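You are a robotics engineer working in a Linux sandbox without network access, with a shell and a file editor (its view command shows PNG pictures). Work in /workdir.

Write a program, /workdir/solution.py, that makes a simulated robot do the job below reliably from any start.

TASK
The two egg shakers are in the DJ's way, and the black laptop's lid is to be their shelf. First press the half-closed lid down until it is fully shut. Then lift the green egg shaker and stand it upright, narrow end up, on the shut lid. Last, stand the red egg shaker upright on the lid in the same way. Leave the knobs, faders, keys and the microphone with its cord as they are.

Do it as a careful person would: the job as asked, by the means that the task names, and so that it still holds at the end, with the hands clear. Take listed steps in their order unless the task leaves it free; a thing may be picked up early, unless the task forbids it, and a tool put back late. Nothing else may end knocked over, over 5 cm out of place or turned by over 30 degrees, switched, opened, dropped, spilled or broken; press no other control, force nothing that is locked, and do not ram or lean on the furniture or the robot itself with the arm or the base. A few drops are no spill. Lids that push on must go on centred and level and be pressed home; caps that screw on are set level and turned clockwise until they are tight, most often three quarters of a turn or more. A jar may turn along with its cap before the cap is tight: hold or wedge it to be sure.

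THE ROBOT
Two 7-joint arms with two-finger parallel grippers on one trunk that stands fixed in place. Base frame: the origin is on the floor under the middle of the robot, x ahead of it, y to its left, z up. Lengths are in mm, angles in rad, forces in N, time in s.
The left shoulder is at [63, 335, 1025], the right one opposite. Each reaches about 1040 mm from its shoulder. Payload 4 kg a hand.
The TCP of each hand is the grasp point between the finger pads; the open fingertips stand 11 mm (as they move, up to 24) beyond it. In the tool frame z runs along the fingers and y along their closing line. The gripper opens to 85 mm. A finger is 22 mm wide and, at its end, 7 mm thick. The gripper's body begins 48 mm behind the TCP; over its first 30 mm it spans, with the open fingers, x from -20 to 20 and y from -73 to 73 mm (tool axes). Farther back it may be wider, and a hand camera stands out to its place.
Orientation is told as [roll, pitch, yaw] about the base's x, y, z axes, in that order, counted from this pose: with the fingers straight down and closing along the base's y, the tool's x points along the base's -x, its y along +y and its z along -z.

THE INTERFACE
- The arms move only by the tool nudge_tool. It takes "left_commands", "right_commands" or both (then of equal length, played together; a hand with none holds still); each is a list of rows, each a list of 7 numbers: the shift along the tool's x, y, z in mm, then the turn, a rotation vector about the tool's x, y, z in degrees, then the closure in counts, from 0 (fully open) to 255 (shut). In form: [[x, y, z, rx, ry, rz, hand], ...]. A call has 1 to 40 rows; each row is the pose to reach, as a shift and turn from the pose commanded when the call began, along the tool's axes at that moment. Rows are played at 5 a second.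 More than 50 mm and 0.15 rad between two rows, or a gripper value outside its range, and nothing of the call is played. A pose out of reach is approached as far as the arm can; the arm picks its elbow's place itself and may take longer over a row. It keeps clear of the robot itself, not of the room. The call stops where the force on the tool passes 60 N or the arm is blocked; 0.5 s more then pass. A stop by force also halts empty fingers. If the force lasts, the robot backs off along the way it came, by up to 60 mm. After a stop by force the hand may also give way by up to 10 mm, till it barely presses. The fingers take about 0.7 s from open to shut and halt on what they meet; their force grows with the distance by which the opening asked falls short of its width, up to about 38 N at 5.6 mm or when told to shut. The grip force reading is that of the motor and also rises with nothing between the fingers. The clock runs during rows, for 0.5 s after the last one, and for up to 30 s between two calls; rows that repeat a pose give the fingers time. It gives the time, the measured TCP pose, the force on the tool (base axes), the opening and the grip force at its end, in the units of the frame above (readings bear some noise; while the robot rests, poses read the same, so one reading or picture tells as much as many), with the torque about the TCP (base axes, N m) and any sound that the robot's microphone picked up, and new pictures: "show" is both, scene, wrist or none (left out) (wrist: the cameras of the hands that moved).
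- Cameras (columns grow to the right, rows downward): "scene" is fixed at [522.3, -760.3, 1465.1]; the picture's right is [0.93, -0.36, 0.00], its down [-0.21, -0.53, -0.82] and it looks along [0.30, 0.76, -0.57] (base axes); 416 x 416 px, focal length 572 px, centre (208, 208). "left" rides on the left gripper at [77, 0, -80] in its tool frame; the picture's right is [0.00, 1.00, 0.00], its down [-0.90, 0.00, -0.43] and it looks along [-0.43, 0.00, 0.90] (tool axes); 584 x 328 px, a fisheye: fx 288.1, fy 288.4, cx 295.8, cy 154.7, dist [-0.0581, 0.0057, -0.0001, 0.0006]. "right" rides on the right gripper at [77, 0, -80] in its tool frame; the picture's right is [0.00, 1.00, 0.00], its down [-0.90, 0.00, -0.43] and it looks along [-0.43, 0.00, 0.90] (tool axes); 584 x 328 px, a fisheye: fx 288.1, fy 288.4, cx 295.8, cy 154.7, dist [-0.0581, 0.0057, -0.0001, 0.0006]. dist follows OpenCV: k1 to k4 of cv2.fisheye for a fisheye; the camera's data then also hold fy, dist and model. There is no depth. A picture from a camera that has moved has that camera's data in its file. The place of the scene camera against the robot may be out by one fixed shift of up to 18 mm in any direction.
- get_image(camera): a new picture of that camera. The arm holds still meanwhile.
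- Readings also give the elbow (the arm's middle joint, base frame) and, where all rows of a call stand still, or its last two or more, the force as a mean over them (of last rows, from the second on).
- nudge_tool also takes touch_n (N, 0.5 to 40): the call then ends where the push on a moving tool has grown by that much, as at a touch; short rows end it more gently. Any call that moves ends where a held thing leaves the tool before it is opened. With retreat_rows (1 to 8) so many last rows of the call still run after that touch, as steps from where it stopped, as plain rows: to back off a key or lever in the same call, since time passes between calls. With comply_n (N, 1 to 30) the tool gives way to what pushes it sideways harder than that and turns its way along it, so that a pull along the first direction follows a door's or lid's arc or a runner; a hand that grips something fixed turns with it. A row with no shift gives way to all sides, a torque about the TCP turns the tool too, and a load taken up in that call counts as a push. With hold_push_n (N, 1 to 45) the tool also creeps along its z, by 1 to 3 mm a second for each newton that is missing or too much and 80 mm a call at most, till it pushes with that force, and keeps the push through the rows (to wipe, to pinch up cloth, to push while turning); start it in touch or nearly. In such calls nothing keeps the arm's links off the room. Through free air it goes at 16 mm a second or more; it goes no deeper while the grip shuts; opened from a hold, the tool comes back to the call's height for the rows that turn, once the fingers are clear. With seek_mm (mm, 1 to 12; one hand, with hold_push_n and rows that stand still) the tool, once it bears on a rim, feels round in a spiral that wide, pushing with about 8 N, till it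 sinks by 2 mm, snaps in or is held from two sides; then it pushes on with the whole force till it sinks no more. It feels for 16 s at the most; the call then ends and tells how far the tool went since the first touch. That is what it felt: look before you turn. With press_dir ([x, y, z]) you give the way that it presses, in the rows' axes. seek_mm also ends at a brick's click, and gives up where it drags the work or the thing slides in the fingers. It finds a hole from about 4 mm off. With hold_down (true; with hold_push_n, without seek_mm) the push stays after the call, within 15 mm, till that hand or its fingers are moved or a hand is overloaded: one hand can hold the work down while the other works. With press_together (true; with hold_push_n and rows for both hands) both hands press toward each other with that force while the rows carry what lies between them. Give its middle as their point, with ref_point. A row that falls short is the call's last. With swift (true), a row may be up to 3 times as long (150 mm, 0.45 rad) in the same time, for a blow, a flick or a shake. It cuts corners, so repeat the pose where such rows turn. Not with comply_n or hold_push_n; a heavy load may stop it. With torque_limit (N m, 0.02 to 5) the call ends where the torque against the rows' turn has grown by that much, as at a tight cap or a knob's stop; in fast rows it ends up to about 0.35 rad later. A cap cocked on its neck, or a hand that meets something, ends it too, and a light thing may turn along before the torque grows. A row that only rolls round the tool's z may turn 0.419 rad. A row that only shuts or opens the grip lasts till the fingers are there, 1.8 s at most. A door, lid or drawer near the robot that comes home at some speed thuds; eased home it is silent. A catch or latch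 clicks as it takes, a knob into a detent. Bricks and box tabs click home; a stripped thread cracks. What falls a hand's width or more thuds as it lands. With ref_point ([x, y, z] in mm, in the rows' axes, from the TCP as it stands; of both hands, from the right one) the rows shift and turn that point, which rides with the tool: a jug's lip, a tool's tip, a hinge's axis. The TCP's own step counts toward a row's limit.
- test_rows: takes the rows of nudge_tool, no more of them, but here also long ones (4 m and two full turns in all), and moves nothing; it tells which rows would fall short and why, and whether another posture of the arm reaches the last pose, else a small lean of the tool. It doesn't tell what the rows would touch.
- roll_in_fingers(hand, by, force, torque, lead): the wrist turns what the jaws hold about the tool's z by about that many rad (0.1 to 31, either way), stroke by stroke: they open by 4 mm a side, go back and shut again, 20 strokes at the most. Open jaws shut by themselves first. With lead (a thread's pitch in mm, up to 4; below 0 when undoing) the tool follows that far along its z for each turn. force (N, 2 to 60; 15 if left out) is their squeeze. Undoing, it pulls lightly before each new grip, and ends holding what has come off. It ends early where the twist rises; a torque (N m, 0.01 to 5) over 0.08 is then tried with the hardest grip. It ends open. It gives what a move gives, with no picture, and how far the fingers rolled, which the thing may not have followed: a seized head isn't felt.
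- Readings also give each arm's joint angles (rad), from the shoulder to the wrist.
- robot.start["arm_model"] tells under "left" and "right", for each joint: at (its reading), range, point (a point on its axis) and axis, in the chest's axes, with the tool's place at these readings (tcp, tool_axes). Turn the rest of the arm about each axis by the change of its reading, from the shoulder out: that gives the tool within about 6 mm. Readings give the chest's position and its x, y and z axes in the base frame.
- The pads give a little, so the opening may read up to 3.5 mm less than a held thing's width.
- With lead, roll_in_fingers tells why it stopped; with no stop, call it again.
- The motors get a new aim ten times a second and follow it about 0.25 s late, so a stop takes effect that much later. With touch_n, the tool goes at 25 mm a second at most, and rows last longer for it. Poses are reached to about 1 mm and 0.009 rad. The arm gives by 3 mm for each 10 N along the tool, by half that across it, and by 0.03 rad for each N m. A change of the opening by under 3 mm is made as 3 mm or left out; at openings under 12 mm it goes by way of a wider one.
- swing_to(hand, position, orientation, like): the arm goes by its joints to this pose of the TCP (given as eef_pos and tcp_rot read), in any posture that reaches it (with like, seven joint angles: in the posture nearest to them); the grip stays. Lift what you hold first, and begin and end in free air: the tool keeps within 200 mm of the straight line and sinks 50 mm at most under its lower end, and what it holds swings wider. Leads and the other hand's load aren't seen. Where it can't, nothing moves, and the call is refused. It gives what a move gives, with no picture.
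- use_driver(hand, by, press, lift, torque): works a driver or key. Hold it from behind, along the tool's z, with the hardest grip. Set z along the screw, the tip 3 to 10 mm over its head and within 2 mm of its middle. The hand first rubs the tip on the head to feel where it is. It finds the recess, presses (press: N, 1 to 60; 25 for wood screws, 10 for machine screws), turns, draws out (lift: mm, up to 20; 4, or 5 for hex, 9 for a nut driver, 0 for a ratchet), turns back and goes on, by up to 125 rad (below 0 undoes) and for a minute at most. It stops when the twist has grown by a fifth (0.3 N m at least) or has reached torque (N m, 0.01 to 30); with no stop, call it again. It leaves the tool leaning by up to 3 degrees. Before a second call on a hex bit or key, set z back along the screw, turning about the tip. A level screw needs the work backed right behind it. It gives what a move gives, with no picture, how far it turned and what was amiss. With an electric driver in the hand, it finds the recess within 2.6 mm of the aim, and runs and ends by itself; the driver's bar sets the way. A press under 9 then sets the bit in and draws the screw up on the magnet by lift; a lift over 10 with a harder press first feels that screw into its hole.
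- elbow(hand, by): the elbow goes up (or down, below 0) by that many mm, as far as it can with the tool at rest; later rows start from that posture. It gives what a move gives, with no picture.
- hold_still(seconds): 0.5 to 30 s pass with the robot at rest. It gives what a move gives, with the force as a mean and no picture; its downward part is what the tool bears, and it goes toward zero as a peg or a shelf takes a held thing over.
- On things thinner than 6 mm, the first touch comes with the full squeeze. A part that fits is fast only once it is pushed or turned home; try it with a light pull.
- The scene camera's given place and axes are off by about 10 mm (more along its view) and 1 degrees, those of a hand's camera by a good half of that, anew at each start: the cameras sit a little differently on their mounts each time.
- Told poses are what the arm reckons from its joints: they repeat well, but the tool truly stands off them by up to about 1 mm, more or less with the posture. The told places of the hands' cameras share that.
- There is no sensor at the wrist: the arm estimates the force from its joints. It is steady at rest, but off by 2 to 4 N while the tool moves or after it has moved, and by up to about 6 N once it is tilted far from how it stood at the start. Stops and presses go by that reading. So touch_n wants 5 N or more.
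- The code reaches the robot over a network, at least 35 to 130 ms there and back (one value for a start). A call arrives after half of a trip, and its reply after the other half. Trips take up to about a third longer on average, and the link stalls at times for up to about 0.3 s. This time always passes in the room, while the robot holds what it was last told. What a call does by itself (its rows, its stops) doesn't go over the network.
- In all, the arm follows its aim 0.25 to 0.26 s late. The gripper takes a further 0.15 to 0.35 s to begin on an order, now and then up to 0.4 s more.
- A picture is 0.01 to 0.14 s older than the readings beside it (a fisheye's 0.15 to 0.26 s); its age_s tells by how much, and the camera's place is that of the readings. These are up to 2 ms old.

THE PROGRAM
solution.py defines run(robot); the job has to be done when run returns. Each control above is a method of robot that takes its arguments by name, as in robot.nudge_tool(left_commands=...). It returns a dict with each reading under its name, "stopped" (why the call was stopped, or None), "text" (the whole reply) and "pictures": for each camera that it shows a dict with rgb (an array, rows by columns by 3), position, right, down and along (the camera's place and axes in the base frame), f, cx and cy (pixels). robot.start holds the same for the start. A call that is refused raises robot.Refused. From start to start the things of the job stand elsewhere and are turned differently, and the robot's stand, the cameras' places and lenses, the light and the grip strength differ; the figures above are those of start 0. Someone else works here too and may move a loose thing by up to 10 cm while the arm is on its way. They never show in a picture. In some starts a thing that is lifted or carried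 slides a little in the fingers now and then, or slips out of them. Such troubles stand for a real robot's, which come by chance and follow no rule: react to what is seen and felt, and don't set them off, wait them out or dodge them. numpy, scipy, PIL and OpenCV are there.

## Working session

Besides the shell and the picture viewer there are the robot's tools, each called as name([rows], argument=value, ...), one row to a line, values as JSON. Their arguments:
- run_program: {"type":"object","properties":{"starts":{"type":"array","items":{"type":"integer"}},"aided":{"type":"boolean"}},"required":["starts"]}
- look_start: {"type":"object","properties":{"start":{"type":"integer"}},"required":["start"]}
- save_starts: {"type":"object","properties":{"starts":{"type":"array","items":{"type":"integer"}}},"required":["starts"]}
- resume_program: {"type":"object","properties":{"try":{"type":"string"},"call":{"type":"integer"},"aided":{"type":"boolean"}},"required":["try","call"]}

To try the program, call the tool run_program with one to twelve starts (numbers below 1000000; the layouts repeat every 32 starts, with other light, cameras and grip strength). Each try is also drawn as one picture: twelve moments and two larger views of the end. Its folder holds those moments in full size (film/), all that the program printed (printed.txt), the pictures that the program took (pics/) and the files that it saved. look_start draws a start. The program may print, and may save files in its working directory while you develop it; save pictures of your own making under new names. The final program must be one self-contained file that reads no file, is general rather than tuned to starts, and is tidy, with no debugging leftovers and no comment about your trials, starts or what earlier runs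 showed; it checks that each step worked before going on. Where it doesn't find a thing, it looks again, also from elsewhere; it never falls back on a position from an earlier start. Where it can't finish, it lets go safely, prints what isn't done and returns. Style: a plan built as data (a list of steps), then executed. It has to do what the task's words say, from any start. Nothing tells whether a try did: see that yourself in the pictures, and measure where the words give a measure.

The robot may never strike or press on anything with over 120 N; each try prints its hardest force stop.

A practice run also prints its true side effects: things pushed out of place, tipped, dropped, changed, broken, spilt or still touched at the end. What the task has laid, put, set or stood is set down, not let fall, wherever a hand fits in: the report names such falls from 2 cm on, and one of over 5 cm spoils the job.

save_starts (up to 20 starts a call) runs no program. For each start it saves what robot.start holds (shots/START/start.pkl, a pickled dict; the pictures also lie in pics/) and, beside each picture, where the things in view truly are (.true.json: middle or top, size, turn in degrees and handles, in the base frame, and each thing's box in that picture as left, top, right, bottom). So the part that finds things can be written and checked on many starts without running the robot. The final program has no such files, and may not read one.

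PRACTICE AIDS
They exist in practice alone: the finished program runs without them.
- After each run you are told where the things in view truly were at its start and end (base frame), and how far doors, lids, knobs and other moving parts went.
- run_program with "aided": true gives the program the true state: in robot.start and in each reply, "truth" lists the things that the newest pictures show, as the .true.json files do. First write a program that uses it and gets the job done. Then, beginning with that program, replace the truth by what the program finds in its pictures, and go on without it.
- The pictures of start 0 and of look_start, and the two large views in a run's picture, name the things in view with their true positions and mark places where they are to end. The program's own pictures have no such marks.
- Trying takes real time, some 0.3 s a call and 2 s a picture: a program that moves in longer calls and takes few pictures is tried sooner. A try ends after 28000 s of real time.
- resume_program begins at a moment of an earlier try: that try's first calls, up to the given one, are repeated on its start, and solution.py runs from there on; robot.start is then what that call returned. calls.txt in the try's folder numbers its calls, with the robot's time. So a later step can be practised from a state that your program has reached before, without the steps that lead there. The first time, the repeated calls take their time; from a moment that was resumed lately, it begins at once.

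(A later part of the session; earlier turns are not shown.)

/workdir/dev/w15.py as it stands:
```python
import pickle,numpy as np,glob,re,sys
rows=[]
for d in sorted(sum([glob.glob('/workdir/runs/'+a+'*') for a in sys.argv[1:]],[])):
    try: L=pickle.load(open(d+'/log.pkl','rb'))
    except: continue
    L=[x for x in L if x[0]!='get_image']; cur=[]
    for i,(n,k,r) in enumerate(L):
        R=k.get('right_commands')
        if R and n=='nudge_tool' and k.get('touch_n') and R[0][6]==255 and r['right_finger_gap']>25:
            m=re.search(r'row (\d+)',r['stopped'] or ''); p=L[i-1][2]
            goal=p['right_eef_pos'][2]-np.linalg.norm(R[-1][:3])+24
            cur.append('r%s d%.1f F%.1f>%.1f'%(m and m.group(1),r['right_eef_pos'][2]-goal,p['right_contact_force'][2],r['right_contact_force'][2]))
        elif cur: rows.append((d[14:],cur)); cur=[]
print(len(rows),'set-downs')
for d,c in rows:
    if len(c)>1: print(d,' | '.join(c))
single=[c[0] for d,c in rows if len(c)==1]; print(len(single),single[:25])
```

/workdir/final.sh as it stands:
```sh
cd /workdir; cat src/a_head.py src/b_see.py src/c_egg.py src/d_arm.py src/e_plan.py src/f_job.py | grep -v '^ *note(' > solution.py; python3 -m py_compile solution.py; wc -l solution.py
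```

```bash
cd /workdir && python3 dev/brief.py 037; python3 dev/w11.py 037; python3 dev/w15.py 037; grep -A1 TIP runs/037*/notes.txt | cut -c1-120
```

```text
037_start242 sw33..80 swings 4 deck q0.72 z799.6 lap 29 q0.51 press 29.73 lap 0 q0.71 |g 40/0.0 g41.2 d30.2 d30.3 i0.27/2 |g 40/0.0 g41.2 d2.81 i0.39/2 |r 50/0.0 g39.7 d3.74 d3.74 i0.22/2
037_start644 sw35..72 swings 6 deck q0.69 z800.0 lap 31 q0.49 press 28.66 lap 4 q0.49 |g 25/0.0 g41.9 d30.3 d30.3 i0.26/2 |g 25/0.0 g41.9 d0.45 i0.16/2 |r 40/0.0 c70:20 i0.2/2 |r 40/0.0 g40.3 !#87): the held thing left the tool; the com d30.7 d30.8 i0.21/2 |r 40/0.0 g39.1 d7.27 d7.47 i0.16/2
037_start242 | 86:wrist#43nu 88:upper#63nu 97:wrist#45nu 99:upper#15nu | -15:wrist#43nu -4:fore#63nu 6:wrist#45nu 12:fore#65nu
037_start644 | 101:cam#2sw 105:wrist#43nu 114:wrist#45nu 116:fore#63nu | -9:wrist#43nu 8:wrist#45nu 15:fore#62nu 15:fore#63nu
7 set-downs
037_start242 r3 d30.2 F1.0>1.9 | r6 d30.3 F1.9>2.9
037_start242 rNone d-21.2 F2.8>5.3 | r5 d3.7 F5.3>4.2 | r7 d3.7 F4.2>2.6
037_start644 r5 d30.3 F0.4>1.1 | r8 d30.3 F1.1>0.3
037_start644 r6 d30.7 F-0.1>0.0 | r9 d30.8 F0.0>1.5
037_start644 r40 d-16.6 F-0.4>1.8 | r11 d7.5 F1.8>1.4
2 ['r21 d2.8 F2.9>3.2', 'r21 d0.4 F-1.4>1.2']
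runs/037_start242/notes.txt:TIP lift
runs/037_start242/notes.txt-   gap 30.9
--
runs/037_start242/notes.txt:TIP mid
runs/037_start242/notes.txt-   #80 nudge 127.1 [ 886. -254.  899.] gap 39.7 sw 53 [-0.35  1.16 -1.01  1.24  1.76  0.58 -
--
runs/037_start644/notes.txt:TIP lift
runs/037_start644/notes.txt-   gap 30.7
--
runs/037_start644/notes.txt:TIP mid
runs/037_start644/notes.txt-   #112 nudge 164.0 [ 887. -261.  901.] gap 38.8 sw 53 [-0.31  1.16 -1.    0.99  1.18  0.71 
```

```bash
cd /workdir && sh final.sh && awk 'length>120' solution.py; grep -n -E "note\(|DROP|TIP|pickle|truth|debug" solution.py; cp solution.py final_v3.py; md5sum solution.py
```

```text
1113 solution.py
b2d0e015ed2e54df791ad634c5ae0c7b  solution.py
```

run_program(starts=[866,977,1088,1199,1310])

```text
start 866: the program ran to its end; ended at 109 s after 66 calls; force stops 0; side effects: none; picture: runs/038_start866/film.png
truly, at the start (base frame, mm): laptop lid middle [989.0, -33.0, 884.0], turned to 29.3 degrees (shut 0.0, open 116.0); egg shaker middle [671.0, -161.0, 879.0], turned 35.0 degrees; laptop middle [979.0, -43.0, 810.0], turned -45.0 degrees; egg shaker middle [815.0, -346.0, 879.0], turned 143.0 degrees; broadcast microphone middle [372.0, -11.0, 1203.0], turned to -0.0 degrees (shut -40.0, open 30.0); microphone yoke middle [404.0, 12.0, 1234.0], turned to 0.0 degrees (shut -60.0, open 60.0); microphone boom arm middle [486.0, 159.0, 1334.0], turned to -0.0 degrees (shut -22.0, open 25.0); mixer channel one fader middle [558.0, 250.0, 880.0], slid to 57.0 (shut 0.0, open 60.0); mixer channel one pan knob middle [587.0, 278.0, 886.0], turned to 135.0 degrees (shut 0.0, open 270.0); mixer channel one echo knob middle [603.0, 294.0, 889.0], turned to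 0.0 degrees (shut 0.0, open 270.0); mixer channel two fader middle [577.0, 228.0, 879.0], slid to 54.0 (shut 0.0, open 60.0); mixer channel one monitor knob middle [619.0, 310.0, 892.0], turned to 0.0 degrees (shut 0.0, open 270.0); mixer channel two pan knob middle [607.0, 258.0, 886.0], turned to 135.0 degrees (shut 0.0, open 270.0); mixer channel one bass knob middle [635.0, 326.0, 895.0], turned to 135.0 degrees (shut 0.0, open 270.0); controller left play key middle [538.0, -207.0, 837.0], slid to -0.0 (shut 0.0, open 2.0); mixer channel two echo knob middle [623.0, 274.0, 889.0], turned to 0.0 degrees (shut 0.0, open 270.0)
truly, at the end (base frame, mm): laptop lid middle [978.0, -45.0, 826.0], turned to -0.0 degrees (shut 0.0, open 116.0); egg shaker middle [888.0, -28.0, 857.0], turned 25.0 degrees; laptop middle [979.0, -43.0, 810.0], turned -45.0 degrees; egg shaker middle [974.0, -110.0, 857.0], turned 168.0 degrees; controller left gain knob middle [741.0, -172.0, 846.0], turned to 135.0 degrees (shut 0.0, open 270.0); controller browse knob middle [767.0, -200.0, 845.0], turned to 0.0 degrees (shut 0.0, open 270.0); controller right gain knob middle [795.0, -225.0, 846.0], turned to 135.0 degrees (shut 0.0, open 270.0); controller left treble knob middle [723.0, -189.0, 846.0], turned to 135.0 degrees (shut 0.0, open 270.0); controller master knob middle [746.0, -221.0, 846.0], turned to 135.0 degrees (shut 0.0, open 270.0); controller right treble knob middle [778.0, -243.0, 846.0], turned to 135.0 degrees (shut 0.0, open 270.0); controller cord middle [806.0, -146.0, 806.0]; controller left bass knob middle [706.0, -207.0, 846.0], turned to 135.0 degrees (shut 0.0, open 270.0); controller right bass knob middle [760.0, -260.0, 846.0], turned to 135.0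 degrees (shut 0.0, open 270.0); controller load key middle [729.0, -238.0, 837.0], slid to -0.0 (shut 0.0, open 2.0); drumstick middle [723.0, -86.0, 807.0], turned 134.0 degrees; drumstick middle [722.0, -65.0, 807.0], turned 134.0 degrees
truly, parts that move: laptop lid turns from 0 (shut) to 116 (open) degrees: 29.3 at the start, -0 to 29.3 on the way, -0 at the end; broadcast microphone turns from -40 (shut) to 30 (open) degrees: -0 at the start, -0 to -0 on the way, -0 at the end; microphone yoke turns from -60 (shut) to 60 (open) degrees: 0 at the start, 0 to 0 on the way, 0 at the end; microphone boom arm turns from -22 (shut) to 25 (open) degrees: -0 at the start, -0 to -0 on the way, -0 at the end; mixer channel one fader slides from 0 (shut) to 60 (open) mm: 57 at the start, 57 to 57 on the way, 57 at the end; mixer channel one pan knob turns from 0 (shut) to 270 (open) degrees: 135 at the start, 135 to 135 on the way, 135 at the end; mixer channel one echo knob turns from 0 (shut) to 270 (open) degrees: 0 at the start, 0 to 0 on the way, 0 at the end; mixer channel two fader slides from 0 (shut) to 60 (open) mm: 54 at the start, 54 to 54 on the way, 54 at the end
Done: see that the idle hand is clear.
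Done: find the egg shakers and the controller.
Done: press the laptop's lid shut.
Done: stand the green egg shaker on the lid.
Done: stand the red egg shaker on the lid.
Done: check the shelf with the hand clear.

start 977: the program ran to its end; ended at 108 s after 66 calls; force stops 0; side effects: none; picture: runs/038_start977/film.png
truly, at the start (base frame, mm): laptop lid middle [982.0, -89.0, 881.0], turned to 28.3 degrees (shut 0.0, open 116.0); egg shaker middle [644.0, -126.0, 879.0], turned -41.0 degrees; laptop middle [972.0, -97.0, 809.0], turned -49.0 degrees; egg shaker middle [805.0, -295.0, 879.0], turned -158.0 degrees; microphone yoke middle [404.0, 12.0, 1234.0], turned to 0.0 degrees (shut -60.0, open 60.0); mixer channel three fader middle [599.0, 210.0, 880.0], slid to 57.0 (shut 0.0, open 60.0); mixer channel four fader middle [619.0, 190.0, 880.0], slid to 57.0 (shut 0.0, open 60.0); mixer channel two fader middle [576.0, 228.0, 879.0], slid to 54.0 (shut 0.0, open 60.0); mixer channel five fader middle [639.0, 170.0, 880.0], slid to 57.0 (shut 0.0, open 60.0); mixer channel one fader middle [558.0, 250.0, 880.0], slid to 57.0 (shut 0.0, open 60.0); broadcast microphone middle [372.0, -11.0, 1203.0], turned to -0.0 degrees (shut -40.0, open 30.0); mixer channel six fader middle [659.0, 150.0, 880.0], slid to 57.0 (shut 0.0, open 60.0); mixer monitor fader middle [645.0, 84.0, 873.0], slid to -0.0 (shut 0.0, open 60.0); mixer channel three pan knob middle [627.0, 238.0, 886.0], turned to 135.0 degrees (shut 0.0, open 270.0); mixer channel four pan knob middle [647.0, 218.0, 886.0], turned to 135.0 degrees (shut 0.0, open 270.0); mixer channel two pan knob middle [607.0, 258.0, 886.0], turned to 135.0 degrees (shut 0.0, open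 270.0)
truly, at the end (base frame, mm): laptop lid middle [971.0, -98.0, 825.0], turned to -0.0 degrees (shut 0.0, open 116.0); egg shaker middle [886.0, -77.0, 857.0], turned -56.0 degrees; laptop middle [972.0, -97.0, 809.0], turned -49.0 degrees; egg shaker middle [964.0, -165.0, 856.0], turned -140.0 degrees; controller right gain knob middle [795.0, -225.0, 846.0], turned to 135.0 degrees (shut 0.0, open 270.0); controller browse knob middle [767.0, -199.0, 845.0], turned to 0.0 degrees (shut 0.0, open 270.0); controller left gain knob middle [741.0, -171.0, 846.0], turned to 135.0 degrees (shut 0.0, open 270.0); controller right treble knob middle [778.0, -242.0, 846.0], turned to 135.0 degrees (shut 0.0, open 270.0); microphone yoke middle [404.0, 12.0, 1234.0], turned to 0.0 degrees (shut -60.0, open 60.0); controller master knob middle [746.0, -221.0, 846.0], turned to 135.0 degrees (shut 0.0, open 270.0); controller left treble knob middle [724.0, -189.0, 846.0], turned to 135.0 degrees (shut 0.0, open 270.0); mixer channel three fader middle [599.0, 210.0, 880.0], slid to 57.0 (shut 0.0, open 60.0); mixer channel four fader middle [619.0, 190.0, 880.0], slid to 57.0 (shut 0.0, open 60.0); mixer channel two fader middle [576.0, 228.0, 879.0], slid to 54.0 (shut 0.0, open 60.0); controller right bass knob middle [760.0, -260.0, 846.0], turned to 135.0 degrees (shut 0.0, open 270.0); mixer channel five fader middle [639.0, 170.0, 880.0], slid to 57.0 (shut 0.0, open 60.0)
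truly, parts that move: laptop lid turns from 0 (shut) to 116 (open) degrees: 28.3 at the start, -0 to 28.3 on the way, -0 at the end; microphone yoke turns from -60 (shut) to 60 (open) degrees: 0 at the start, 0 to 0 on the way, 0 at the end; mixer channel three fader slides from 0 (shut) to 60 (open) mm: 57 at the start, 57 to 57 on the way, 57 at the end; mixer channel four fader slides from 0 (shut) to 60 (open) mm: 57 at the start, 57 to 57 on the way, 57 at the end; mixer channel two fader slides from 0 (shut) to 60 (open) mm: 54 at the start, 54 to 54 on the way, 54 at the end; mixer channel five fader slides from 0 (shut) to 60 (open) mm: 57 at the start, 57 to 57 on the way, 57 at the end; mixer channel one fader slides from 0 (shut) to 60 (open) mm: 57 at the start, 57 to 57 on the way, 57 at the end; broadcast microphone turns from -40 (shut) to 30 (open) degrees: -0 at the start, -0 to -0 on the way, -0 at the end
Done: see that the idle hand is clear.
Done: find the egg shakers and the controller.
Done: press the laptop's lid shut.
Done: stand the green egg shaker on the lid.
Done: stand the red egg shaker on the lid.
Done: check the shelf with the hand clear.

start 1088: the program ran to its end; ended at 104 s after 66 calls; force stops 0; side effects: none; picture: runs/038_start1088/film.png
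truly, at the start (base frame, mm): laptop lid middle [913.0, -52.0, 885.0], turned to 30.0 degrees (shut 0.0, open 116.0); egg shaker middle [626.0, -139.0, 879.0], turned 31.0 degrees; laptop middle [902.0, -62.0, 810.0], turned -45.0 degrees; egg shaker middle [832.0, -322.0, 879.0], turned 119.0 degrees; mixer channel one pan knob middle [586.0, 278.0, 886.0], turned to 135.0 degrees (shut 0.0, open 270.0); mixer channel one echo knob middle [602.0, 294.0, 889.0], turned to 0.0 degrees (shut 0.0, open 270.0); mixer channel one monitor knob middle [618.0, 310.0, 892.0], turned to 0.0 degrees (shut 0.0, open 270.0); mixer channel one fader middle [558.0, 250.0, 880.0], slid to 57.0 (shut 0.0, open 60.0); mixer channel one bass knob middle [634.0, 326.0, 895.0], turned to 135.0 degrees (shut 0.0, open 270.0); mixer channel two pan knob middle [607.0, 258.0, 886.0], turned to 135.0 degrees (shut 0.0, open 270.0); mixer channel two echo knob middle [623.0, 274.0, 889.0], turned to 0.0 degrees (shut 0.0, open 270.0); mixer channel one mid knob middle [650.0, 342.0, 898.0], turned to 135.0 degrees (shut 0.0, open 270.0); mixer channel two monitor knob middle [639.0, 290.0, 892.0], turned to 0.0 degrees (shut 0.0, open 270.0); mixer channel two fader middle [576.0, 228.0, 879.0], slid to 54.0 (shut 0.0, open 60.0); mixer channel two bass knob middle [655.0, 306.0, 895.0], turned to 135.0 degrees (shut 0.0, open 270.0); mixer channel one treble knob middle [666.0, 358.0, 901.0], turned to 135.0 degrees (shut 0.0, open 270.0)
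truly, at the end (base frame, mm): laptop lid middle [901.0, -63.0, 826.0], turned to -0.0 degrees (shut 0.0, open 116.0); egg shaker middle [809.0, -44.0, 857.0], turned 15.0 degrees; laptop middle [902.0, -62.0, 810.0], turned -45.0 degrees; egg shaker middle [894.0, -130.0, 857.0], turned 144.0 degrees; controller left gain knob middle [741.0, -171.0, 846.0], turned to 135.0 degrees (shut 0.0, open 270.0); controller left treble knob middle [724.0, -189.0, 846.0], turned to 135.0 degrees (shut 0.0, open 270.0); controller browse knob middle [767.0, -199.0, 845.0], turned to 0.0 degrees (shut 0.0, open 270.0); controller left bass knob middle [706.0, -207.0, 846.0], turned to 135.0 degrees (shut 0.0, open 270.0); controller master knob middle [746.0, -221.0, 846.0], turned to 135.0 degrees (shut 0.0, open 270.0); mixer channel one pan knob middle [586.0, 278.0, 886.0], turned to 135.0 degrees (shut 0.0, open 270.0); mixer channel one echo knob middle [602.0, 294.0, 889.0], turned to 0.0 degrees (shut 0.0, open 270.0); mixer channel one monitor knob middle [618.0, 310.0, 892.0], turned to 0.0 degrees (shut 0.0, open 270.0); controller right gain knob middle [795.0, -225.0, 846.0], turned to 135.0 degrees (shut 0.0, open 270.0); mixer channel one fader middle [558.0, 250.0, 880.0], slid to 57.0 (shut 0.0, open 60.0); controller left filter knob middle [688.0, -225.0, 846.0], turned to 135.0 degrees (shut 0.0, open 270.0); controller right treble knob middle [778.0, -242.0, 846.0], turned to 135.0 degrees (shut 0.0, open 270.0)
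truly, parts that move: laptop lid turns from 0 (shut) to 116 (open) degrees: 30 at the start, -0 to 30 on the way, -0 at the end; mixer channel one pan knob turns from 0 (shut) to 270 (open) degrees: 135 at the start, 135 to 135 on the way, 135 at the end; mixer channel one echo knob turns from 0 (shut) to 270 (open) degrees: 0 at the start, 0 to 0 on the way, 0 at the end; mixer channel one monitor knob turns from 0 (shut) to 270 (open) degrees: 0 at the start, 0 to 0 on the way, 0 at the end; mixer channel one fader slides from 0 (shut) to 60 (open) mm: 57 at the start, 57 to 57 on the way, 57 at the end; mixer channel one bass knob turns from 0 (shut) to 270 (open) degrees: 135 at the start, 135 to 135 on the way, 135 at the end; mixer channel two pan knob turns from 0 (shut) to 270 (open) degrees: 135 at the start, 135 to 135 on the way, 135 at the end; mixer channel two echo knob turns from 0 (shut) to 270 (open) degrees: 0 at the start, 0 to 0 on the way, 0 at the end
Done: see that the idle hand is clear.
Done: find the egg shakers and the controller.
Done: press the laptop's lid shut.
Done: stand the green egg shaker on the lid.
Done: stand the red egg shaker on the lid.
Done: check the shelf with the hand clear.

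start 1199: the program ran to its end; ended at 107 s after 66 calls; force stops 0; side effects: none; picture: runs/038_start1199/film.png
truly, at the start (base frame, mm): laptop lid middle [913.0, -123.0, 885.0], turned to 30.0 degrees (shut 0.0, open 116.0); egg shaker middle [633.0, -240.0, 879.0], turned -6.0 degrees; laptop middle [902.0, -133.0, 810.0], turned -45.0 degrees; egg shaker middle [810.0, -365.0, 879.0], turned -29.0 degrees; broadcast microphone middle [455.0, -126.0, 1203.0], turned to -0.1 degrees (shut -40.0, open 30.0); jog wheel cover middle [452.0, -51.0, 800.0], turned 110.0 degrees; mixer channel one fader middle [558.0, 179.0, 880.0], slid to 57.0 (shut 0.0, open 60.0); mixer channel two fader middle [577.0, 157.0, 879.0], slid to 54.0 (shut 0.0, open 60.0); mixer channel three fader middle [599.0, 139.0, 880.0], slid to 57.0 (shut 0.0, open 60.0); twist tie middle [543.0, 53.0, 802.0], turned -135.0 degrees; mixer channel four fader middle [619.0, 119.0, 880.0], slid to 57.0 (shut 0.0, open 60.0); mixer channel one pan knob middle [587.0, 208.0, 886.0], turned to 135.0 degrees (shut 0.0, open 270.0); mixer channel two pan knob middle [607.0, 187.0, 886.0], turned to 135.0 degrees (shut 0.0, open 270.0); mixer channel five fader middle [639.0, 99.0, 880.0], slid to 57.0 (shut 0.0, open 60.0); mixer monitor fader middle [645.0, 13.0, 873.0], slid to -0.0 (shut 0.0, open 60.0); mixer channel three pan knob middle [627.0, 167.0, 886.0], turned to 135.0 degrees (shut 0.0, open 270.0)
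truly, at the end (base frame, mm): laptop lid middle [901.0, -134.0, 826.0], turned to -0.0 degrees (shut 0.0, open 116.0); egg shaker middle [807.0, -116.0, 857.0], turned -15.0 degrees; laptop middle [902.0, -133.0, 810.0], turned -45.0 degrees; egg shaker middle [892.0, -200.0, 857.0], turned -28.0 degrees; controller left gain knob middle [741.0, -242.0, 846.0], turned to 135.0 degrees (shut 0.0, open 270.0); controller left treble knob middle [723.0, -260.0, 846.0], turned to 135.0 degrees (shut 0.0, open 270.0); controller browse knob middle [767.0, -270.0, 845.0], turned to 0.0 degrees (shut 0.0, open 270.0); controller left bass knob middle [706.0, -278.0, 846.0], turned to 135.0 degrees (shut 0.0, open 270.0); controller master knob middle [746.0, -292.0, 846.0], turned to 135.0 degrees (shut 0.0, open 270.0); left jog wheel middle [649.0, -222.0, 844.0], turned to 0.5 degrees (shut 0.0, open 360.0); controller right gain knob middle [795.0, -296.0, 846.0], turned to 135.0 degrees (shut 0.0, open 270.0); controller left filter knob middle [688.0, -296.0, 846.0], turned to 135.0 degrees (shut 0.0, open 270.0); controller right treble knob middle [778.0, -313.0, 846.0], turned to 135.0 degrees (shut 0.0, open 270.0); controller load key middle [729.0, -309.0, 837.0], slid to -0.0 (shut 0.0, open 2.0); controller right bass knob middle [760.0, -331.0, 846.0], turned to 135.0 degrees (shut 0.0, open 270.0); controller left channel fader middle [686.0, -324.0, 843.0], slid to 40.0 (shut 0.0, open 40.0)
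truly, parts that move: laptop lid turns from 0 (shut) to 116 (open) degrees: 30 at the start, -0 to 30 on the way, -0 at the end; broadcast microphone turns from -40 (shut) to 30 (open) degrees: -0.1 at the start, -0.1 to -0.1 on the way, -0.1 at the end; mixer channel one fader slides from 0 (shut) to 60 (open) mm: 57 at the start, 57 to 57 on the way, 57 at the end; mixer channel two fader slides from 0 (shut) to 60 (open) mm: 54 at the start, 54 to 54 on the way, 54 at the end; mixer channel three fader slides from 0 (shut) to 60 (open) mm: 57 at the start, 57 to 57 on the way, 57 at the end; mixer channel four fader slides from 0 (shut) to 60 (open) mm: 57 at the start, 57 to 57 on the way, 57 at the end; mixer channel one pan knob turns from 0 (shut) to 270 (open) degrees: 135 at the start, 135 to 135 on the way, 135 at the end; mixer channel two pan knob turns from 0 (shut) to 270 (open) degrees: 135 at the start, 135 to 135 on the way, 135 at the end
Done: see that the idle hand is clear.
Done: find the egg shakers and the controller.
Done: press the laptop's lid shut.
Done: stand the green egg shaker on the lid.
Done: stand the red egg shaker on the lid.
Done: check the shelf with the hand clear.

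start 1310: the program ran to its end; ended at 122 s after 75 calls; force stops 0; side effects: none; picture: runs/038_start1310/film.png
truly, at the start (base frame, mm): laptop lid middle [913.0, -52.0, 885.0], turned to 30.0 degrees (shut 0.0, open 116.0); egg shaker middle [629.0, -161.0, 879.0], turned 17.0 degrees; laptop middle [902.0, -62.0, 810.0], turned -45.0 degrees; egg shaker middle [806.0, -339.0, 879.0], turned -35.0 degrees; microphone yoke middle [404.0, 12.0, 1234.0], turned to 0.0 degrees (shut -60.0, open 60.0); broadcast microphone middle [372.0, -11.0, 1203.0], turned to -0.0 degrees (shut -40.0, open 30.0); controller left play key middle [538.0, -206.0, 837.0], slid to -0.0 (shut 0.0, open 2.0); controller left cue key middle [558.0, -225.0, 837.0], slid to -0.0 (shut 0.0, open 2.0); controller left sync key middle [577.0, -244.0, 837.0], slid to -0.0 (shut 0.0, open 2.0); controller left pad one middle [560.0, -184.0, 837.0], slid to -0.0 (shut 0.0, open 2.0); controller left pad two middle [576.0, -200.0, 837.0], slid to -0.0 (shut 0.0, open 2.0); controller left pad three middle [592.0, -215.0, 837.0], slid to -0.0 (shut 0.0, open 2.0); controller left tempo slider middle [621.0, -248.0, 843.0], slid to 20.0 (shut 0.0, open 40.0); controller left pad four middle [607.0, -231.0, 837.0], slid to -0.0 (shut 0.0, open 2.0); controller crossfader middle [650.0, -318.0, 843.0], slid to 22.0 (shut 0.0, open 44.0); mixer monitor fader middle [645.0, 84.0, 873.0], slid to -0.0 (shut 0.0, open 60.0)
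truly, at the end (base frame, mm): laptop lid middle [901.0, -63.0, 826.0], turned to -0.0 degrees (shut 0.0, open 116.0); egg shaker middle [808.0, -41.0, 857.0], turned 7.0 degrees; laptop middle [902.0, -62.0, 810.0], turned -45.0 degrees; egg shaker middle [893.0, -126.0, 857.0], turned -11.0 degrees; microphone yoke middle [404.0, 12.0, 1234.0], turned to 0.0 degrees (shut -60.0, open 60.0); broadcast microphone middle [372.0, -11.0, 1203.0], turned to -0.0 degrees (shut -40.0, open 30.0); microphone boom arm middle [486.0, 159.0, 1334.0], turned to -0.0 degrees (shut -22.0, open 25.0); controller left gain knob middle [741.0, -171.0, 846.0], turned to 135.0 degrees (shut 0.0, open 270.0); controller left treble knob middle [724.0, -189.0, 846.0], turned to 135.0 degrees (shut 0.0, open 270.0); controller browse knob middle [767.0, -199.0, 845.0], turned to 0.0 degrees (shut 0.0, open 270.0); controller left bass knob middle [706.0, -207.0, 846.0], turned to 135.0 degrees (shut 0.0, open 270.0); controller master knob middle [746.0, -221.0, 846.0], turned to 135.0 degrees (shut 0.0, open 270.0); controller right gain knob middle [795.0, -225.0, 846.0], turned to 135.0 degrees (shut 0.0, open 270.0); controller left filter knob middle [688.0, -225.0, 846.0], turned to 135.0 degrees (shut 0.0, open 270.0); left jog wheel middle [649.0, -151.0, 844.0], turned to -0.1 degrees (shut 0.0, open 360.0); controller right treble knob middle [778.0, -242.0, 846.0], turned to 135.0 degrees (shut 0.0, open 270.0)
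truly, parts that move: laptop lid turns from 0 (shut) to 116 (open) degrees: 30 at the start, -0 to 30 on the way, -0 at the end; microphone yoke turns from -60 (shut) to 60 (open) degrees: 0 at the start, 0 to 0 on the way, 0 at the end; broadcast microphone turns from -40 (shut) to 30 (open) degrees: -0 at the start, -0 to -0 on the way, -0 at the end; controller left play key slides from 0 (shut) to 2 (open) mm: -0 at the start, -0 to -0 on the way, -0 at the end; controller left cue key slides from 0 (shut) to 2 (open) mm: -0 at the start, -0 to -0 on the way, -0 at the end; controller left sync key slides from 0 (shut) to 2 (open) mm: -0 at the start, -0 to -0 on the way, -0 at the end; controller left pad one slides from 0 (shut) to 2 (open) mm: -0 at the start, -0 to -0 on the way, -0 at the end; controller left pad two slides from 0 (shut) to 2 (open) mm: -0 at the start, -0 to -0 on the way, -0 at the end
Done: see that the idle hand is clear.
Done: find the egg shakers and the controller.
Done: press the laptop's lid shut.
Done: stand the green egg shaker on the lid.
Done: stand the red egg shaker on the lid.
Done: check the shelf with the hand clear.
```

```bash
cd /workdir && md5sum solution.py final_v3.py && wc -l solution.py && ls runs | tail -8
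```

```text
b2d0e015ed2e54df791ad634c5ae0c7b  solution.py
b2d0e015ed2e54df791ad634c5ae0c7b  final_v3.py
1113 solution.py
036_start644
037_start242
037_start644
038_start1088
038_start1199
038_start1310
038_start866
038_start977
```

run_program(starts=[1421,1532,1643,1754,1865])

```text
start 1421: the program ran to its end; ended at 112 s after 66 calls; force stops 0; side effects: none; picture: runs/039_start1421/film.png
truly, at the start (base frame, mm): laptop lid middle [976.0, -23.0, 884.0], turned to 29.3 degrees (shut 0.0, open 116.0); egg shaker middle [636.0, -145.0, 879.0], turned -77.0 degrees; laptop middle [966.0, -32.0, 810.0], turned -46.0 degrees; egg shaker middle [817.0, -316.0, 879.0], turned -135.0 degrees; broadcast microphone middle [372.0, -11.0, 1203.0], turned to -0.0 degrees (shut -40.0, open 30.0); microphone boom arm middle [486.0, 159.0, 1334.0], turned to -0.0 degrees (shut -22.0, open 25.0); microphone yoke middle [404.0, 12.0, 1234.0], turned to 0.0 degrees (shut -60.0, open 60.0); mixer channel one fader middle [558.0, 250.0, 880.0], slid to 57.0 (shut 0.0, open 60.0); mixer channel one pan knob middle [586.0, 278.0, 886.0], turned to 135.0 degrees (shut 0.0, open 270.0); mixer channel one echo knob middle [602.0, 294.0, 889.0], turned to 0.0 degrees (shut 0.0, open 270.0); mixer channel two fader middle [576.0, 228.0, 879.0], slid to 54.0 (shut 0.0, open 60.0); mixer channel one monitor knob middle [618.0, 310.0, 892.0], turned to 0.0 degrees (shut 0.0, open 270.0); controller left play key middle [538.0, -206.0, 837.0], slid to -0.0 (shut 0.0, open 2.0); mixer channel two pan knob middle [607.0, 258.0, 886.0], turned to 135.0 degrees (shut 0.0, open 270.0); controller left cue key middle [558.0, -225.0, 837.0], slid to -0.0 (shut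 0.0, open 2.0); mixer channel one bass knob middle [634.0, 326.0, 895.0], turned to 135.0 degrees (shut 0.0, open 270.0)
truly, at the end (base frame, mm): laptop lid middle [964.0, -34.0, 826.0], turned to -0.0 degrees (shut 0.0, open 116.0); egg shaker middle [872.0, -10.0, 857.0], turned -88.0 degrees; laptop middle [966.0, -32.0, 810.0], turned -46.0 degrees; egg shaker middle [955.0, -96.0, 857.0], turned -109.0 degrees; controller left gain knob middle [741.0, -171.0, 846.0], turned to 135.0 degrees (shut 0.0, open 270.0); controller browse knob middle [767.0, -199.0, 845.0], turned to 0.0 degrees (shut 0.0, open 270.0); controller right gain knob middle [795.0, -225.0, 846.0], turned to 135.0 degrees (shut 0.0, open 270.0); controller left treble knob middle [724.0, -189.0, 846.0], turned to 135.0 degrees (shut 0.0, open 270.0); controller master knob middle [746.0, -221.0, 846.0], turned to 135.0 degrees (shut 0.0, open 270.0); controller right treble knob middle [778.0, -242.0, 846.0], turned to 135.0 degrees (shut 0.0, open 270.0); controller cord middle [795.0, -138.0, 806.0]; controller left bass knob middle [706.0, -207.0, 846.0], turned to 135.0 degrees (shut 0.0, open 270.0); drumstick middle [723.0, -86.0, 807.0], turned 134.0 degrees; drumstick middle [722.0, -65.0, 807.0], turned 134.0 degrees; controller right bass knob middle [760.0, -260.0, 846.0], turned to 135.0 degrees (shut 0.0, open 270.0); mixer main fader middle [692.0, 37.0, 873.0], slid to -0.0 (shut 0.0, open 60.0)
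truly, parts that move: laptop lid turns from 0 (shut) to 116 (open) degrees: 29.3 at the start, -0 to 29.3 on the way, -0 at the end; broadcast microphone turns from -40 (shut) to 30 (open) degrees: -0 at the start, -0 to -0 on the way, -0 at the end; microphone boom arm turns from -22 (shut) to 25 (open) degrees: -0 at the start, -0 to -0 on the way, -0 at the end; microphone yoke turns from -60 (shut) to 60 (open) degrees: 0 at the start, 0 to 0 on the way, 0 at the end; mixer channel one fader slides from 0 (shut) to 60 (open) mm: 57 at the start, 57 to 57 on the way, 57 at the end; mixer channel one pan knob turns from 0 (shut) to 270 (open) degrees: 135 at the start, 135 to 135 on the way, 135 at the end; mixer channel one echo knob turns from 0 (shut) to 270 (open) degrees: 0 at the start, 0 to 0 on the way, 0 at the end; mixer channel two fader slides from 0 (shut) to 60 (open) mm: 54 at the start, 54 to 54 on the way, 54 at the end
Done: see that the idle hand is clear.
Done: find the egg shakers and the controller.
Done: press the laptop's lid shut.
Done: stand the green egg shaker on the lid.
Done: stand the red egg shaker on the lid.
Done: check the shelf with the hand clear.

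start 1532: the program ran to its end; ended at 118 s after 75 calls; force stops 0; side effects: none; picture: runs/039_start1532/film.png
truly, at the start (base frame, mm): laptop lid middle [948.0, -87.0, 885.0], turned to 30.0 degrees (shut 0.0, open 116.0); egg shaker middle [684.0, -186.0, 879.0], turned -135.0 degrees; laptop middle [938.0, -97.0, 810.0], turned -45.0 degrees; egg shaker middle [881.0, -348.0, 879.0], turned -50.0 degrees; broadcast microphone middle [407.0, -46.0, 1203.0], turned to -0.0 degrees (shut -40.0, open 30.0); microphone yoke middle [439.0, -23.0, 1234.0], turned to 0.0 degrees (shut -60.0, open 60.0); microphone boom arm middle [521.0, 124.0, 1334.0], turned to -0.0 degrees (shut -22.0, open 25.0); controller left play key middle [574.0, -242.0, 837.0], slid to -0.0 (shut 0.0, open 2.0); controller left cue key middle [593.0, -261.0, 837.0], slid to -0.0 (shut 0.0, open 2.0); controller left pad one middle [595.0, -220.0, 837.0], slid to -0.0 (shut 0.0, open 2.0); jog wheel cover middle [487.0, -15.0, 800.0], turned 110.0 degrees; controller left pad two middle [611.0, -235.0, 837.0], slid to -0.0 (shut 0.0, open 2.0); jog wheel cover middle [491.0, -130.0, 800.0], turned -153.0 degrees; controller left sync key middle [612.0, -280.0, 837.0], slid to -0.0 (shut 0.0, open 2.0); mixer channel one fader middle [594.0, 215.0, 880.0], slid to 57.0 (shut 0.0, open 60.0); mixer channel two fader middle [612.0, 193.0, 879.0], slid to 54.0 (shut 0.0, open 60.0)
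truly, at the end (base frame, mm): laptop lid middle [936.0, -99.0, 826.0], turned to -0.0 degrees (shut 0.0, open 116.0); egg shaker middle [842.0, -77.0, 857.0], turned -143.0 degrees; laptop middle [938.0, -97.0, 810.0], turned -45.0 degrees; egg shaker middle [925.0, -164.0, 857.0], turned -22.0 degrees; broadcast microphone middle [407.0, -46.0, 1203.0], turned to -0.0 degrees (shut -40.0, open 30.0); microphone yoke middle [439.0, -23.0, 1234.0], turned to 0.0 degrees (shut -60.0, open 60.0); controller left gain knob middle [776.0, -207.0, 846.0], turned to 135.0 degrees (shut 0.0, open 270.0); controller left treble knob middle [759.0, -225.0, 846.0], turned to 135.0 degrees (shut 0.0, open 270.0); controller browse knob middle [802.0, -235.0, 845.0], turned to 0.0 degrees (shut 0.0, open 270.0); microphone boom arm middle [521.0, 124.0, 1334.0], turned to -0.0 degrees (shut -22.0, open 25.0); controller left bass knob middle [741.0, -242.0, 846.0], turned to 135.0 degrees (shut 0.0, open 270.0); controller master knob middle [781.0, -256.0, 846.0], turned to 135.0 degrees (shut 0.0, open 270.0); left jog wheel middle [684.0, -186.0, 844.0], turned to -0.1 degrees (shut 0.0, open 360.0); controller right gain knob middle [831.0, -260.0, 846.0], turned to 135.0 degrees (shut 0.0, open 270.0); controller left filter knob middle [724.0, -260.0, 846.0], turned to 135.0 degrees (shut 0.0, open 270.0); controller right treble knob middle [813.0, -278.0, 846.0], turned to 135.0 degrees (shut 0.0, open 270.0)
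truly, parts that move: laptop lid turns from 0 (shut) to 116 (open) degrees: 30 at the start, -0 to 30 on the way, -0 at the end; broadcast microphone turns from -40 (shut) to 30 (open) degrees: -0 at the start, -0 to -0 on the way, -0 at the end; microphone yoke turns from -60 (shut) to 60 (open) degrees: 0 at the start, 0 to 0 on the way, 0 at the end; microphone boom arm turns from -22 (shut) to 25 (open) degrees: -0 at the start, -0 to -0 on the way, -0 at the end; controller left play key slides from 0 (shut) to 2 (open) mm: -0 at the start, -0 to -0 on the way, -0 at the end; controller left cue key slides from 0 (shut) to 2 (open) mm: -0 at the start, -0 to -0 on the way, -0 at the end; controller left pad one slides from 0 (shut) to 2 (open) mm: -0 at the start, -0 to -0 on the way, -0 at the end; controller left pad two slides from 0 (shut) to 2 (open) mm: -0 at the start, -0 to -0 on the way, -0 at the end
Done: see that the idle hand is clear.
Done: find the egg shakers and the controller.
Done: press the laptop's lid shut.
Done: stand the green egg shaker on the lid.
Done: stand the red egg shaker on the lid.
Done: check the shelf with the hand clear.

start 1643: the program ran to its end; ended at 107 s after 66 calls; force stops 0; side effects: none; picture: runs/039_start1643/film.png
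truly, at the start (base frame, mm): laptop lid middle [948.0, -16.0, 885.0], turned to 30.0 degrees (shut 0.0, open 116.0); egg shaker middle [681.0, -94.0, 879.0], turned 101.0 degrees; laptop middle [938.0, -27.0, 810.0], turned -45.0 degrees; egg shaker middle [853.0, -281.0, 879.0], turned -135.0 degrees; broadcast microphone middle [407.0, 25.0, 1203.0], turned to -0.0 degrees (shut -40.0, open 30.0); microphone yoke middle [439.0, 48.0, 1234.0], turned to 0.0 degrees (shut -60.0, open 60.0); microphone boom arm middle [521.0, 195.0, 1334.0], turned to -0.0 degrees (shut -22.0, open 25.0); jog wheel cover middle [487.0, 55.0, 800.0], turned 110.0 degrees; mixer channel one fader middle [594.0, 286.0, 880.0], slid to 57.0 (shut 0.0, open 60.0); mixer channel two fader middle [612.0, 263.0, 879.0], slid to 54.0 (shut 0.0, open 60.0); controller left play key middle [574.0, -171.0, 837.0], slid to -0.0 (shut 0.0, open 2.0); mixer channel three fader middle [634.0, 245.0, 880.0], slid to 57.0 (shut 0.0, open 60.0); jog wheel cover middle [491.0, -60.0, 800.0], turned -153.0 degrees; controller left cue key middle [593.0, -190.0, 837.0], slid to -0.0 (shut 0.0, open 2.0); controller left pad one middle [595.0, -149.0, 837.0], slid to -0.0 (shut 0.0, open 2.0); mixer channel four fader middle [654.0, 225.0, 880.0], slid to 57.0 (shut 0.0, open 60.0)
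truly, at the end (base frame, mm): laptop lid middle [936.0, -28.0, 826.0], turned to -0.0 degrees (shut 0.0, open 116.0); egg shaker middle [843.0, -15.0, 857.0], turned 86.0 degrees; laptop middle [938.0, -27.0, 810.0], turned -45.0 degrees; egg shaker middle [931.0, -94.0, 857.0], turned -115.0 degrees; broadcast microphone middle [407.0, 25.0, 1203.0], turned to -0.0 degrees (shut -40.0, open 30.0); microphone yoke middle [439.0, 48.0, 1234.0], turned to 0.0 degrees (shut -60.0, open 60.0); controller left gain knob middle [776.0, -136.0, 846.0], turned to 135.0 degrees (shut 0.0, open 270.0); controller left treble knob middle [759.0, -154.0, 846.0], turned to 135.0 degrees (shut 0.0, open 270.0); controller browse knob middle [802.0, -164.0, 845.0], turned to 0.0 degrees (shut 0.0, open 270.0); controller master knob middle [781.0, -185.0, 846.0], turned to 135.0 degrees (shut 0.0, open 270.0); controller left bass knob middle [741.0, -172.0, 846.0], turned to 135.0 degrees (shut 0.0, open 270.0); controller right gain knob middle [831.0, -189.0, 846.0], turned to 135.0 degrees (shut 0.0, open 270.0); controller left filter knob middle [724.0, -190.0, 846.0], turned to 135.0 degrees (shut 0.0, open 270.0); controller right treble knob middle [813.0, -207.0, 846.0], turned to 135.0 degrees (shut 0.0, open 270.0); left jog wheel middle [684.0, -116.0, 844.0], turned to 0.1 degrees (shut 0.0, open 360.0); controller load key middle [764.0, -203.0, 837.0], slid to -0.0 (shut 0.0, open 2.0)
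truly, parts that move: laptop lid turns from 0 (shut) to 116 (open) degrees: 30 at the start, -0 to 30 on the way, -0 at the end; broadcast microphone turns from -40 (shut) to 30 (open) degrees: -0 at the start, -0 to -0 on the way, -0 at the end; microphone yoke turns from -60 (shut) to 60 (open) degrees: 0 at the start, 0 to 0 on the way, 0 at the end; microphone boom arm turns from -22 (shut) to 25 (open) degrees: -0 at the start, -0 to -0 on the way, -0 at the end; mixer channel one fader slides from 0 (shut) to 60 (open) mm: 57 at the start, 57 to 57 on the way, 57 at the end; mixer channel two fader slides from 0 (shut) to 60 (open) mm: 54 at the start, 54 to 54 on the way, 54 at the end; controller left play key slides from 0 (shut) to 2 (open) mm: -0 at the start, -0 to -0 on the way, -0 at the end; mixer channel three fader slides from 0 (shut) to 60 (open) mm: 57 at the start, 57 to 57 on the way, 57 at the end
Done: see that the idle hand is clear.
Done: find the egg shakers and the controller.
Done: press the laptop's lid shut.
Done: stand the green egg shaker on the lid.
Done: stand the red egg shaker on the lid.
Done: check the shelf with the hand clear.

start 1754: the program ran to its end; ended at 105 s after 66 calls; force stops 0; side effects: none; picture: runs/039_start1754/film.png
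truly, at the start (base frame, mm): laptop lid middle [913.0, -52.0, 885.0], turned to 30.0 degrees (shut 0.0, open 116.0); egg shaker middle [649.0, -151.0, 879.0], turned -135.0 degrees; laptop middle [902.0, -62.0, 810.0], turned -45.0 degrees; egg shaker middle [819.0, -342.0, 879.0], turned 128.0 degrees; broadcast microphone middle [372.0, -11.0, 1203.0], turned to -0.0 degrees (shut -40.0, open 30.0); microphone yoke middle [404.0, 12.0, 1234.0], turned to 0.0 degrees (shut -60.0, open 60.0); jog wheel cover middle [452.0, 20.0, 800.0], turned 110.0 degrees; mixer channel one fader middle [558.0, 250.0, 880.0], slid to 57.0 (shut 0.0, open 60.0); mixer channel two fader middle [576.0, 228.0, 879.0], slid to 54.0 (shut 0.0, open 60.0); twist tie middle [543.0, 124.0, 802.0], turned -135.0 degrees; mixer channel three fader middle [599.0, 210.0, 880.0], slid to 57.0 (shut 0.0, open 60.0); microphone boom arm middle [486.0, 159.0, 1334.0], turned to -0.0 degrees (shut -22.0, open 25.0); mixer channel four fader middle [619.0, 190.0, 880.0], slid to 57.0 (shut 0.0, open 60.0); mixer channel one pan knob middle [586.0, 278.0, 886.0], turned to 135.0 degrees (shut 0.0, open 270.0); mixer channel two pan knob middle [607.0, 258.0, 886.0], turned to 135.0 degrees (shut 0.0, open 270.0); mixer channel five fader middle [639.0, 170.0, 880.0], slid to 57.0 (shut 0.0, open 60.0)
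truly, at the end (base frame, mm): laptop lid middle [901.0, -63.0, 826.0], turned to -0.0 degrees (shut 0.0, open 116.0); egg shaker middle [806.0, -44.0, 857.0], turned -139.0 degrees; laptop middle [902.0, -62.0, 810.0], turned -45.0 degrees; egg shaker middle [887.0, -131.0, 857.0], turned 144.0 degrees; broadcast microphone middle [372.0, -11.0, 1203.0], turned to -0.0 degrees (shut -40.0, open 30.0); controller left gain knob middle [741.0, -171.0, 846.0], turned to 135.0 degrees (shut 0.0, open 270.0); controller left treble knob middle [724.0, -189.0, 846.0], turned to 135.0 degrees (shut 0.0, open 270.0); controller browse knob middle [767.0, -199.0, 845.0], turned to 0.0 degrees (shut 0.0, open 270.0); controller left bass knob middle [706.0, -207.0, 846.0], turned to 135.0 degrees (shut 0.0, open 270.0); controller master knob middle [746.0, -221.0, 846.0], turned to 135.0 degrees (shut 0.0, open 270.0); controller right gain knob middle [795.0, -225.0, 846.0], turned to 135.0 degrees (shut 0.0, open 270.0); controller left filter knob middle [688.0, -225.0, 846.0], turned to 135.0 degrees (shut 0.0, open 270.0); left jog wheel middle [649.0, -151.0, 844.0], turned to -0.2 degrees (shut 0.0, open 360.0); controller right treble knob middle [778.0, -242.0, 846.0], turned to 135.0 degrees (shut 0.0, open 270.0); controller load key middle [729.0, -238.0, 837.0], slid to -0.0 (shut 0.0, open 2.0); controller right bass knob middle [760.0, -260.0, 846.0], turned to 135.0 degrees (shut 0.0, open 270.0)
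truly, parts that move: laptop lid turns from 0 (shut) to 116 (open) degrees: 30 at the start, -0 to 30 on the way, -0 at the end; broadcast microphone turns from -40 (shut) to 30 (open) degrees: -0 at the start, -0 to -0 on the way, -0 at the end; microphone yoke turns from -60 (shut) to 60 (open) degrees: 0 at the start, 0 to 0 on the way, 0 at the end; mixer channel one fader slides from 0 (shut) to 60 (open) mm: 57 at the start, 57 to 57 on the way, 57 at the end; mixer channel two fader slides from 0 (shut) to 60 (open) mm: 54 at the start, 54 to 54 on the way, 54 at the end; mixer channel three fader slides from 0 (shut) to 60 (open) mm: 57 at the start, 57 to 57 on the way, 57 at the end; microphone boom arm turns from -22 (shut) to 25 (open) degrees: -0 at the start, -0 to -0 on the way, -0 at the end; mixer channel four fader slides from 0 (shut) to 60 (open) mm: 57 at the start, 57 to 57 on the way, 57 at the end
Done: see that the idle hand is clear.
Done: find the egg shakers and the controller.
Done: press the laptop's lid shut.
Done: stand the green egg shaker on the lid.
Done: stand the red egg shaker on the lid.
Done: check the shelf with the hand clear.

start 1865: the program ran to its end; ended at 107 s after 66 calls; force stops 0; side effects: none; picture: runs/039_start1865/film.png
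truly, at the start (base frame, mm): laptop lid middle [913.0, -52.0, 885.0], turned to 30.0 degrees (shut 0.0, open 116.0); egg shaker middle [671.0, -156.0, 879.0], turned 62.0 degrees; laptop middle [902.0, -62.0, 810.0], turned -45.0 degrees; egg shaker middle [800.0, -313.0, 879.0], turned -136.0 degrees; microphone yoke middle [404.0, 12.0, 1234.0], turned to 0.0 degrees (shut -60.0, open 60.0); broadcast microphone middle [372.0, -11.0, 1203.0], turned to -0.0 degrees (shut -40.0, open 30.0); mixer monitor fader middle [645.0, 84.0, 873.0], slid to -0.0 (shut 0.0, open 60.0); mixer echo return fader middle [661.0, 68.0, 873.0], slid to -0.0 (shut 0.0, open 60.0); mixer channel five fader middle [639.0, 170.0, 880.0], slid to 57.0 (shut 0.0, open 60.0); mixer channel six fader middle [659.0, 149.0, 880.0], slid to 57.0 (shut 0.0, open 60.0); mixer channel four fader middle [619.0, 190.0, 880.0], slid to 57.0 (shut 0.0, open 60.0); mixer channel three fader middle [599.0, 210.0, 880.0], slid to 57.0 (shut 0.0, open 60.0); controller left play key middle [538.0, -207.0, 837.0], slid to -0.0 (shut 0.0, open 2.0); controller left cue key middle [558.0, -225.0, 837.0], slid to -0.0 (shut 0.0, open 2.0); mixer main fader middle [692.0, 37.0, 873.0], slid to -0.0 (shut 0.0, open 60.0); controller left sync key middle [577.0, -244.0, 837.0], slid to -0.0 (shut 0.0, open 2.0)
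truly, at the end (base frame, mm): laptop lid middle [901.0, -64.0, 826.0], turned to -0.0 degrees (shut 0.0, open 116.0); egg shaker middle [806.0, -43.0, 857.0], turned 52.0 degrees; laptop middle [902.0, -62.0, 810.0], turned -45.0 degrees; egg shaker middle [891.0, -129.0, 857.0], turned -112.0 degrees; microphone yoke middle [404.0, 12.0, 1234.0], turned to 0.0 degrees (shut -60.0, open 60.0); broadcast microphone middle [372.0, -11.0, 1203.0], turned to -0.0 degrees (shut -40.0, open 30.0); controller left gain knob middle [741.0, -172.0, 846.0], turned to 135.0 degrees (shut 0.0, open 270.0); controller left treble knob middle [723.0, -189.0, 846.0], turned to 135.0 degrees (shut 0.0, open 270.0); controller browse knob middle [767.0, -200.0, 845.0], turned to 0.0 degrees (shut 0.0, open 270.0); controller left bass knob middle [706.0, -207.0, 846.0], turned to 135.0 degrees (shut 0.0, open 270.0); controller master knob middle [746.0, -221.0, 846.0], turned to 135.0 degrees (shut 0.0, open 270.0); controller right gain knob middle [795.0, -225.0, 846.0], turned to 135.0 degrees (shut 0.0, open 270.0); controller left filter knob middle [688.0, -225.0, 846.0], turned to 135.0 degrees (shut 0.0, open 270.0); left jog wheel middle [649.0, -151.0, 844.0], turned to -0.2 degrees (shut 0.0, open 360.0); controller right treble knob middle [778.0, -243.0, 846.0], turned to 135.0 degrees (shut 0.0, open 270.0); controller load key middle [729.0, -238.0, 837.0], slid to -0.0 (shut 0.0, open 2.0)
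truly, parts that move: laptop lid turns from 0 (shut) to 116 (open) degrees: 30 at the start, -0 to 30 on the way, -0 at the end; microphone yoke turns from -60 (shut) to 60 (open) degrees: 0 at the start, 0 to 0 on the way, 0 at the end; broadcast microphone turns from -40 (shut) to 30 (open) degrees: -0 at the start, -0 to -0 on the way, -0 at the end; mixer monitor fader slides from 0 (shut) to 60 (open) mm: -0 at the start, -0 to -0 on the way, -0 at the end; mixer echo return fader slides from 0 (shut) to 60 (open) mm: -0 at the start, -0 to -0 on the way, -0 at the end; mixer channel five fader slides from 0 (shut) to 60 (open) mm: 57 at the start, 57 to 57 on the way, 57 at the end; mixer channel six fader slides from 0 (shut) to 60 (open) mm: 57 at the start, 57 to 57 on the way, 57 at the end; mixer channel four fader slides from 0 (shut) to 60 (open) mm: 57 at the start, 57 to 57 on the way, 57 at the end
Done: see that the idle hand is clear.
Done: find the egg shakers and the controller.
Done: press the laptop's lid shut.
Done: stand the green egg shaker on the lid.
Done: stand the red egg shaker on the lid.
Done: check the shelf with the hand clear.
```

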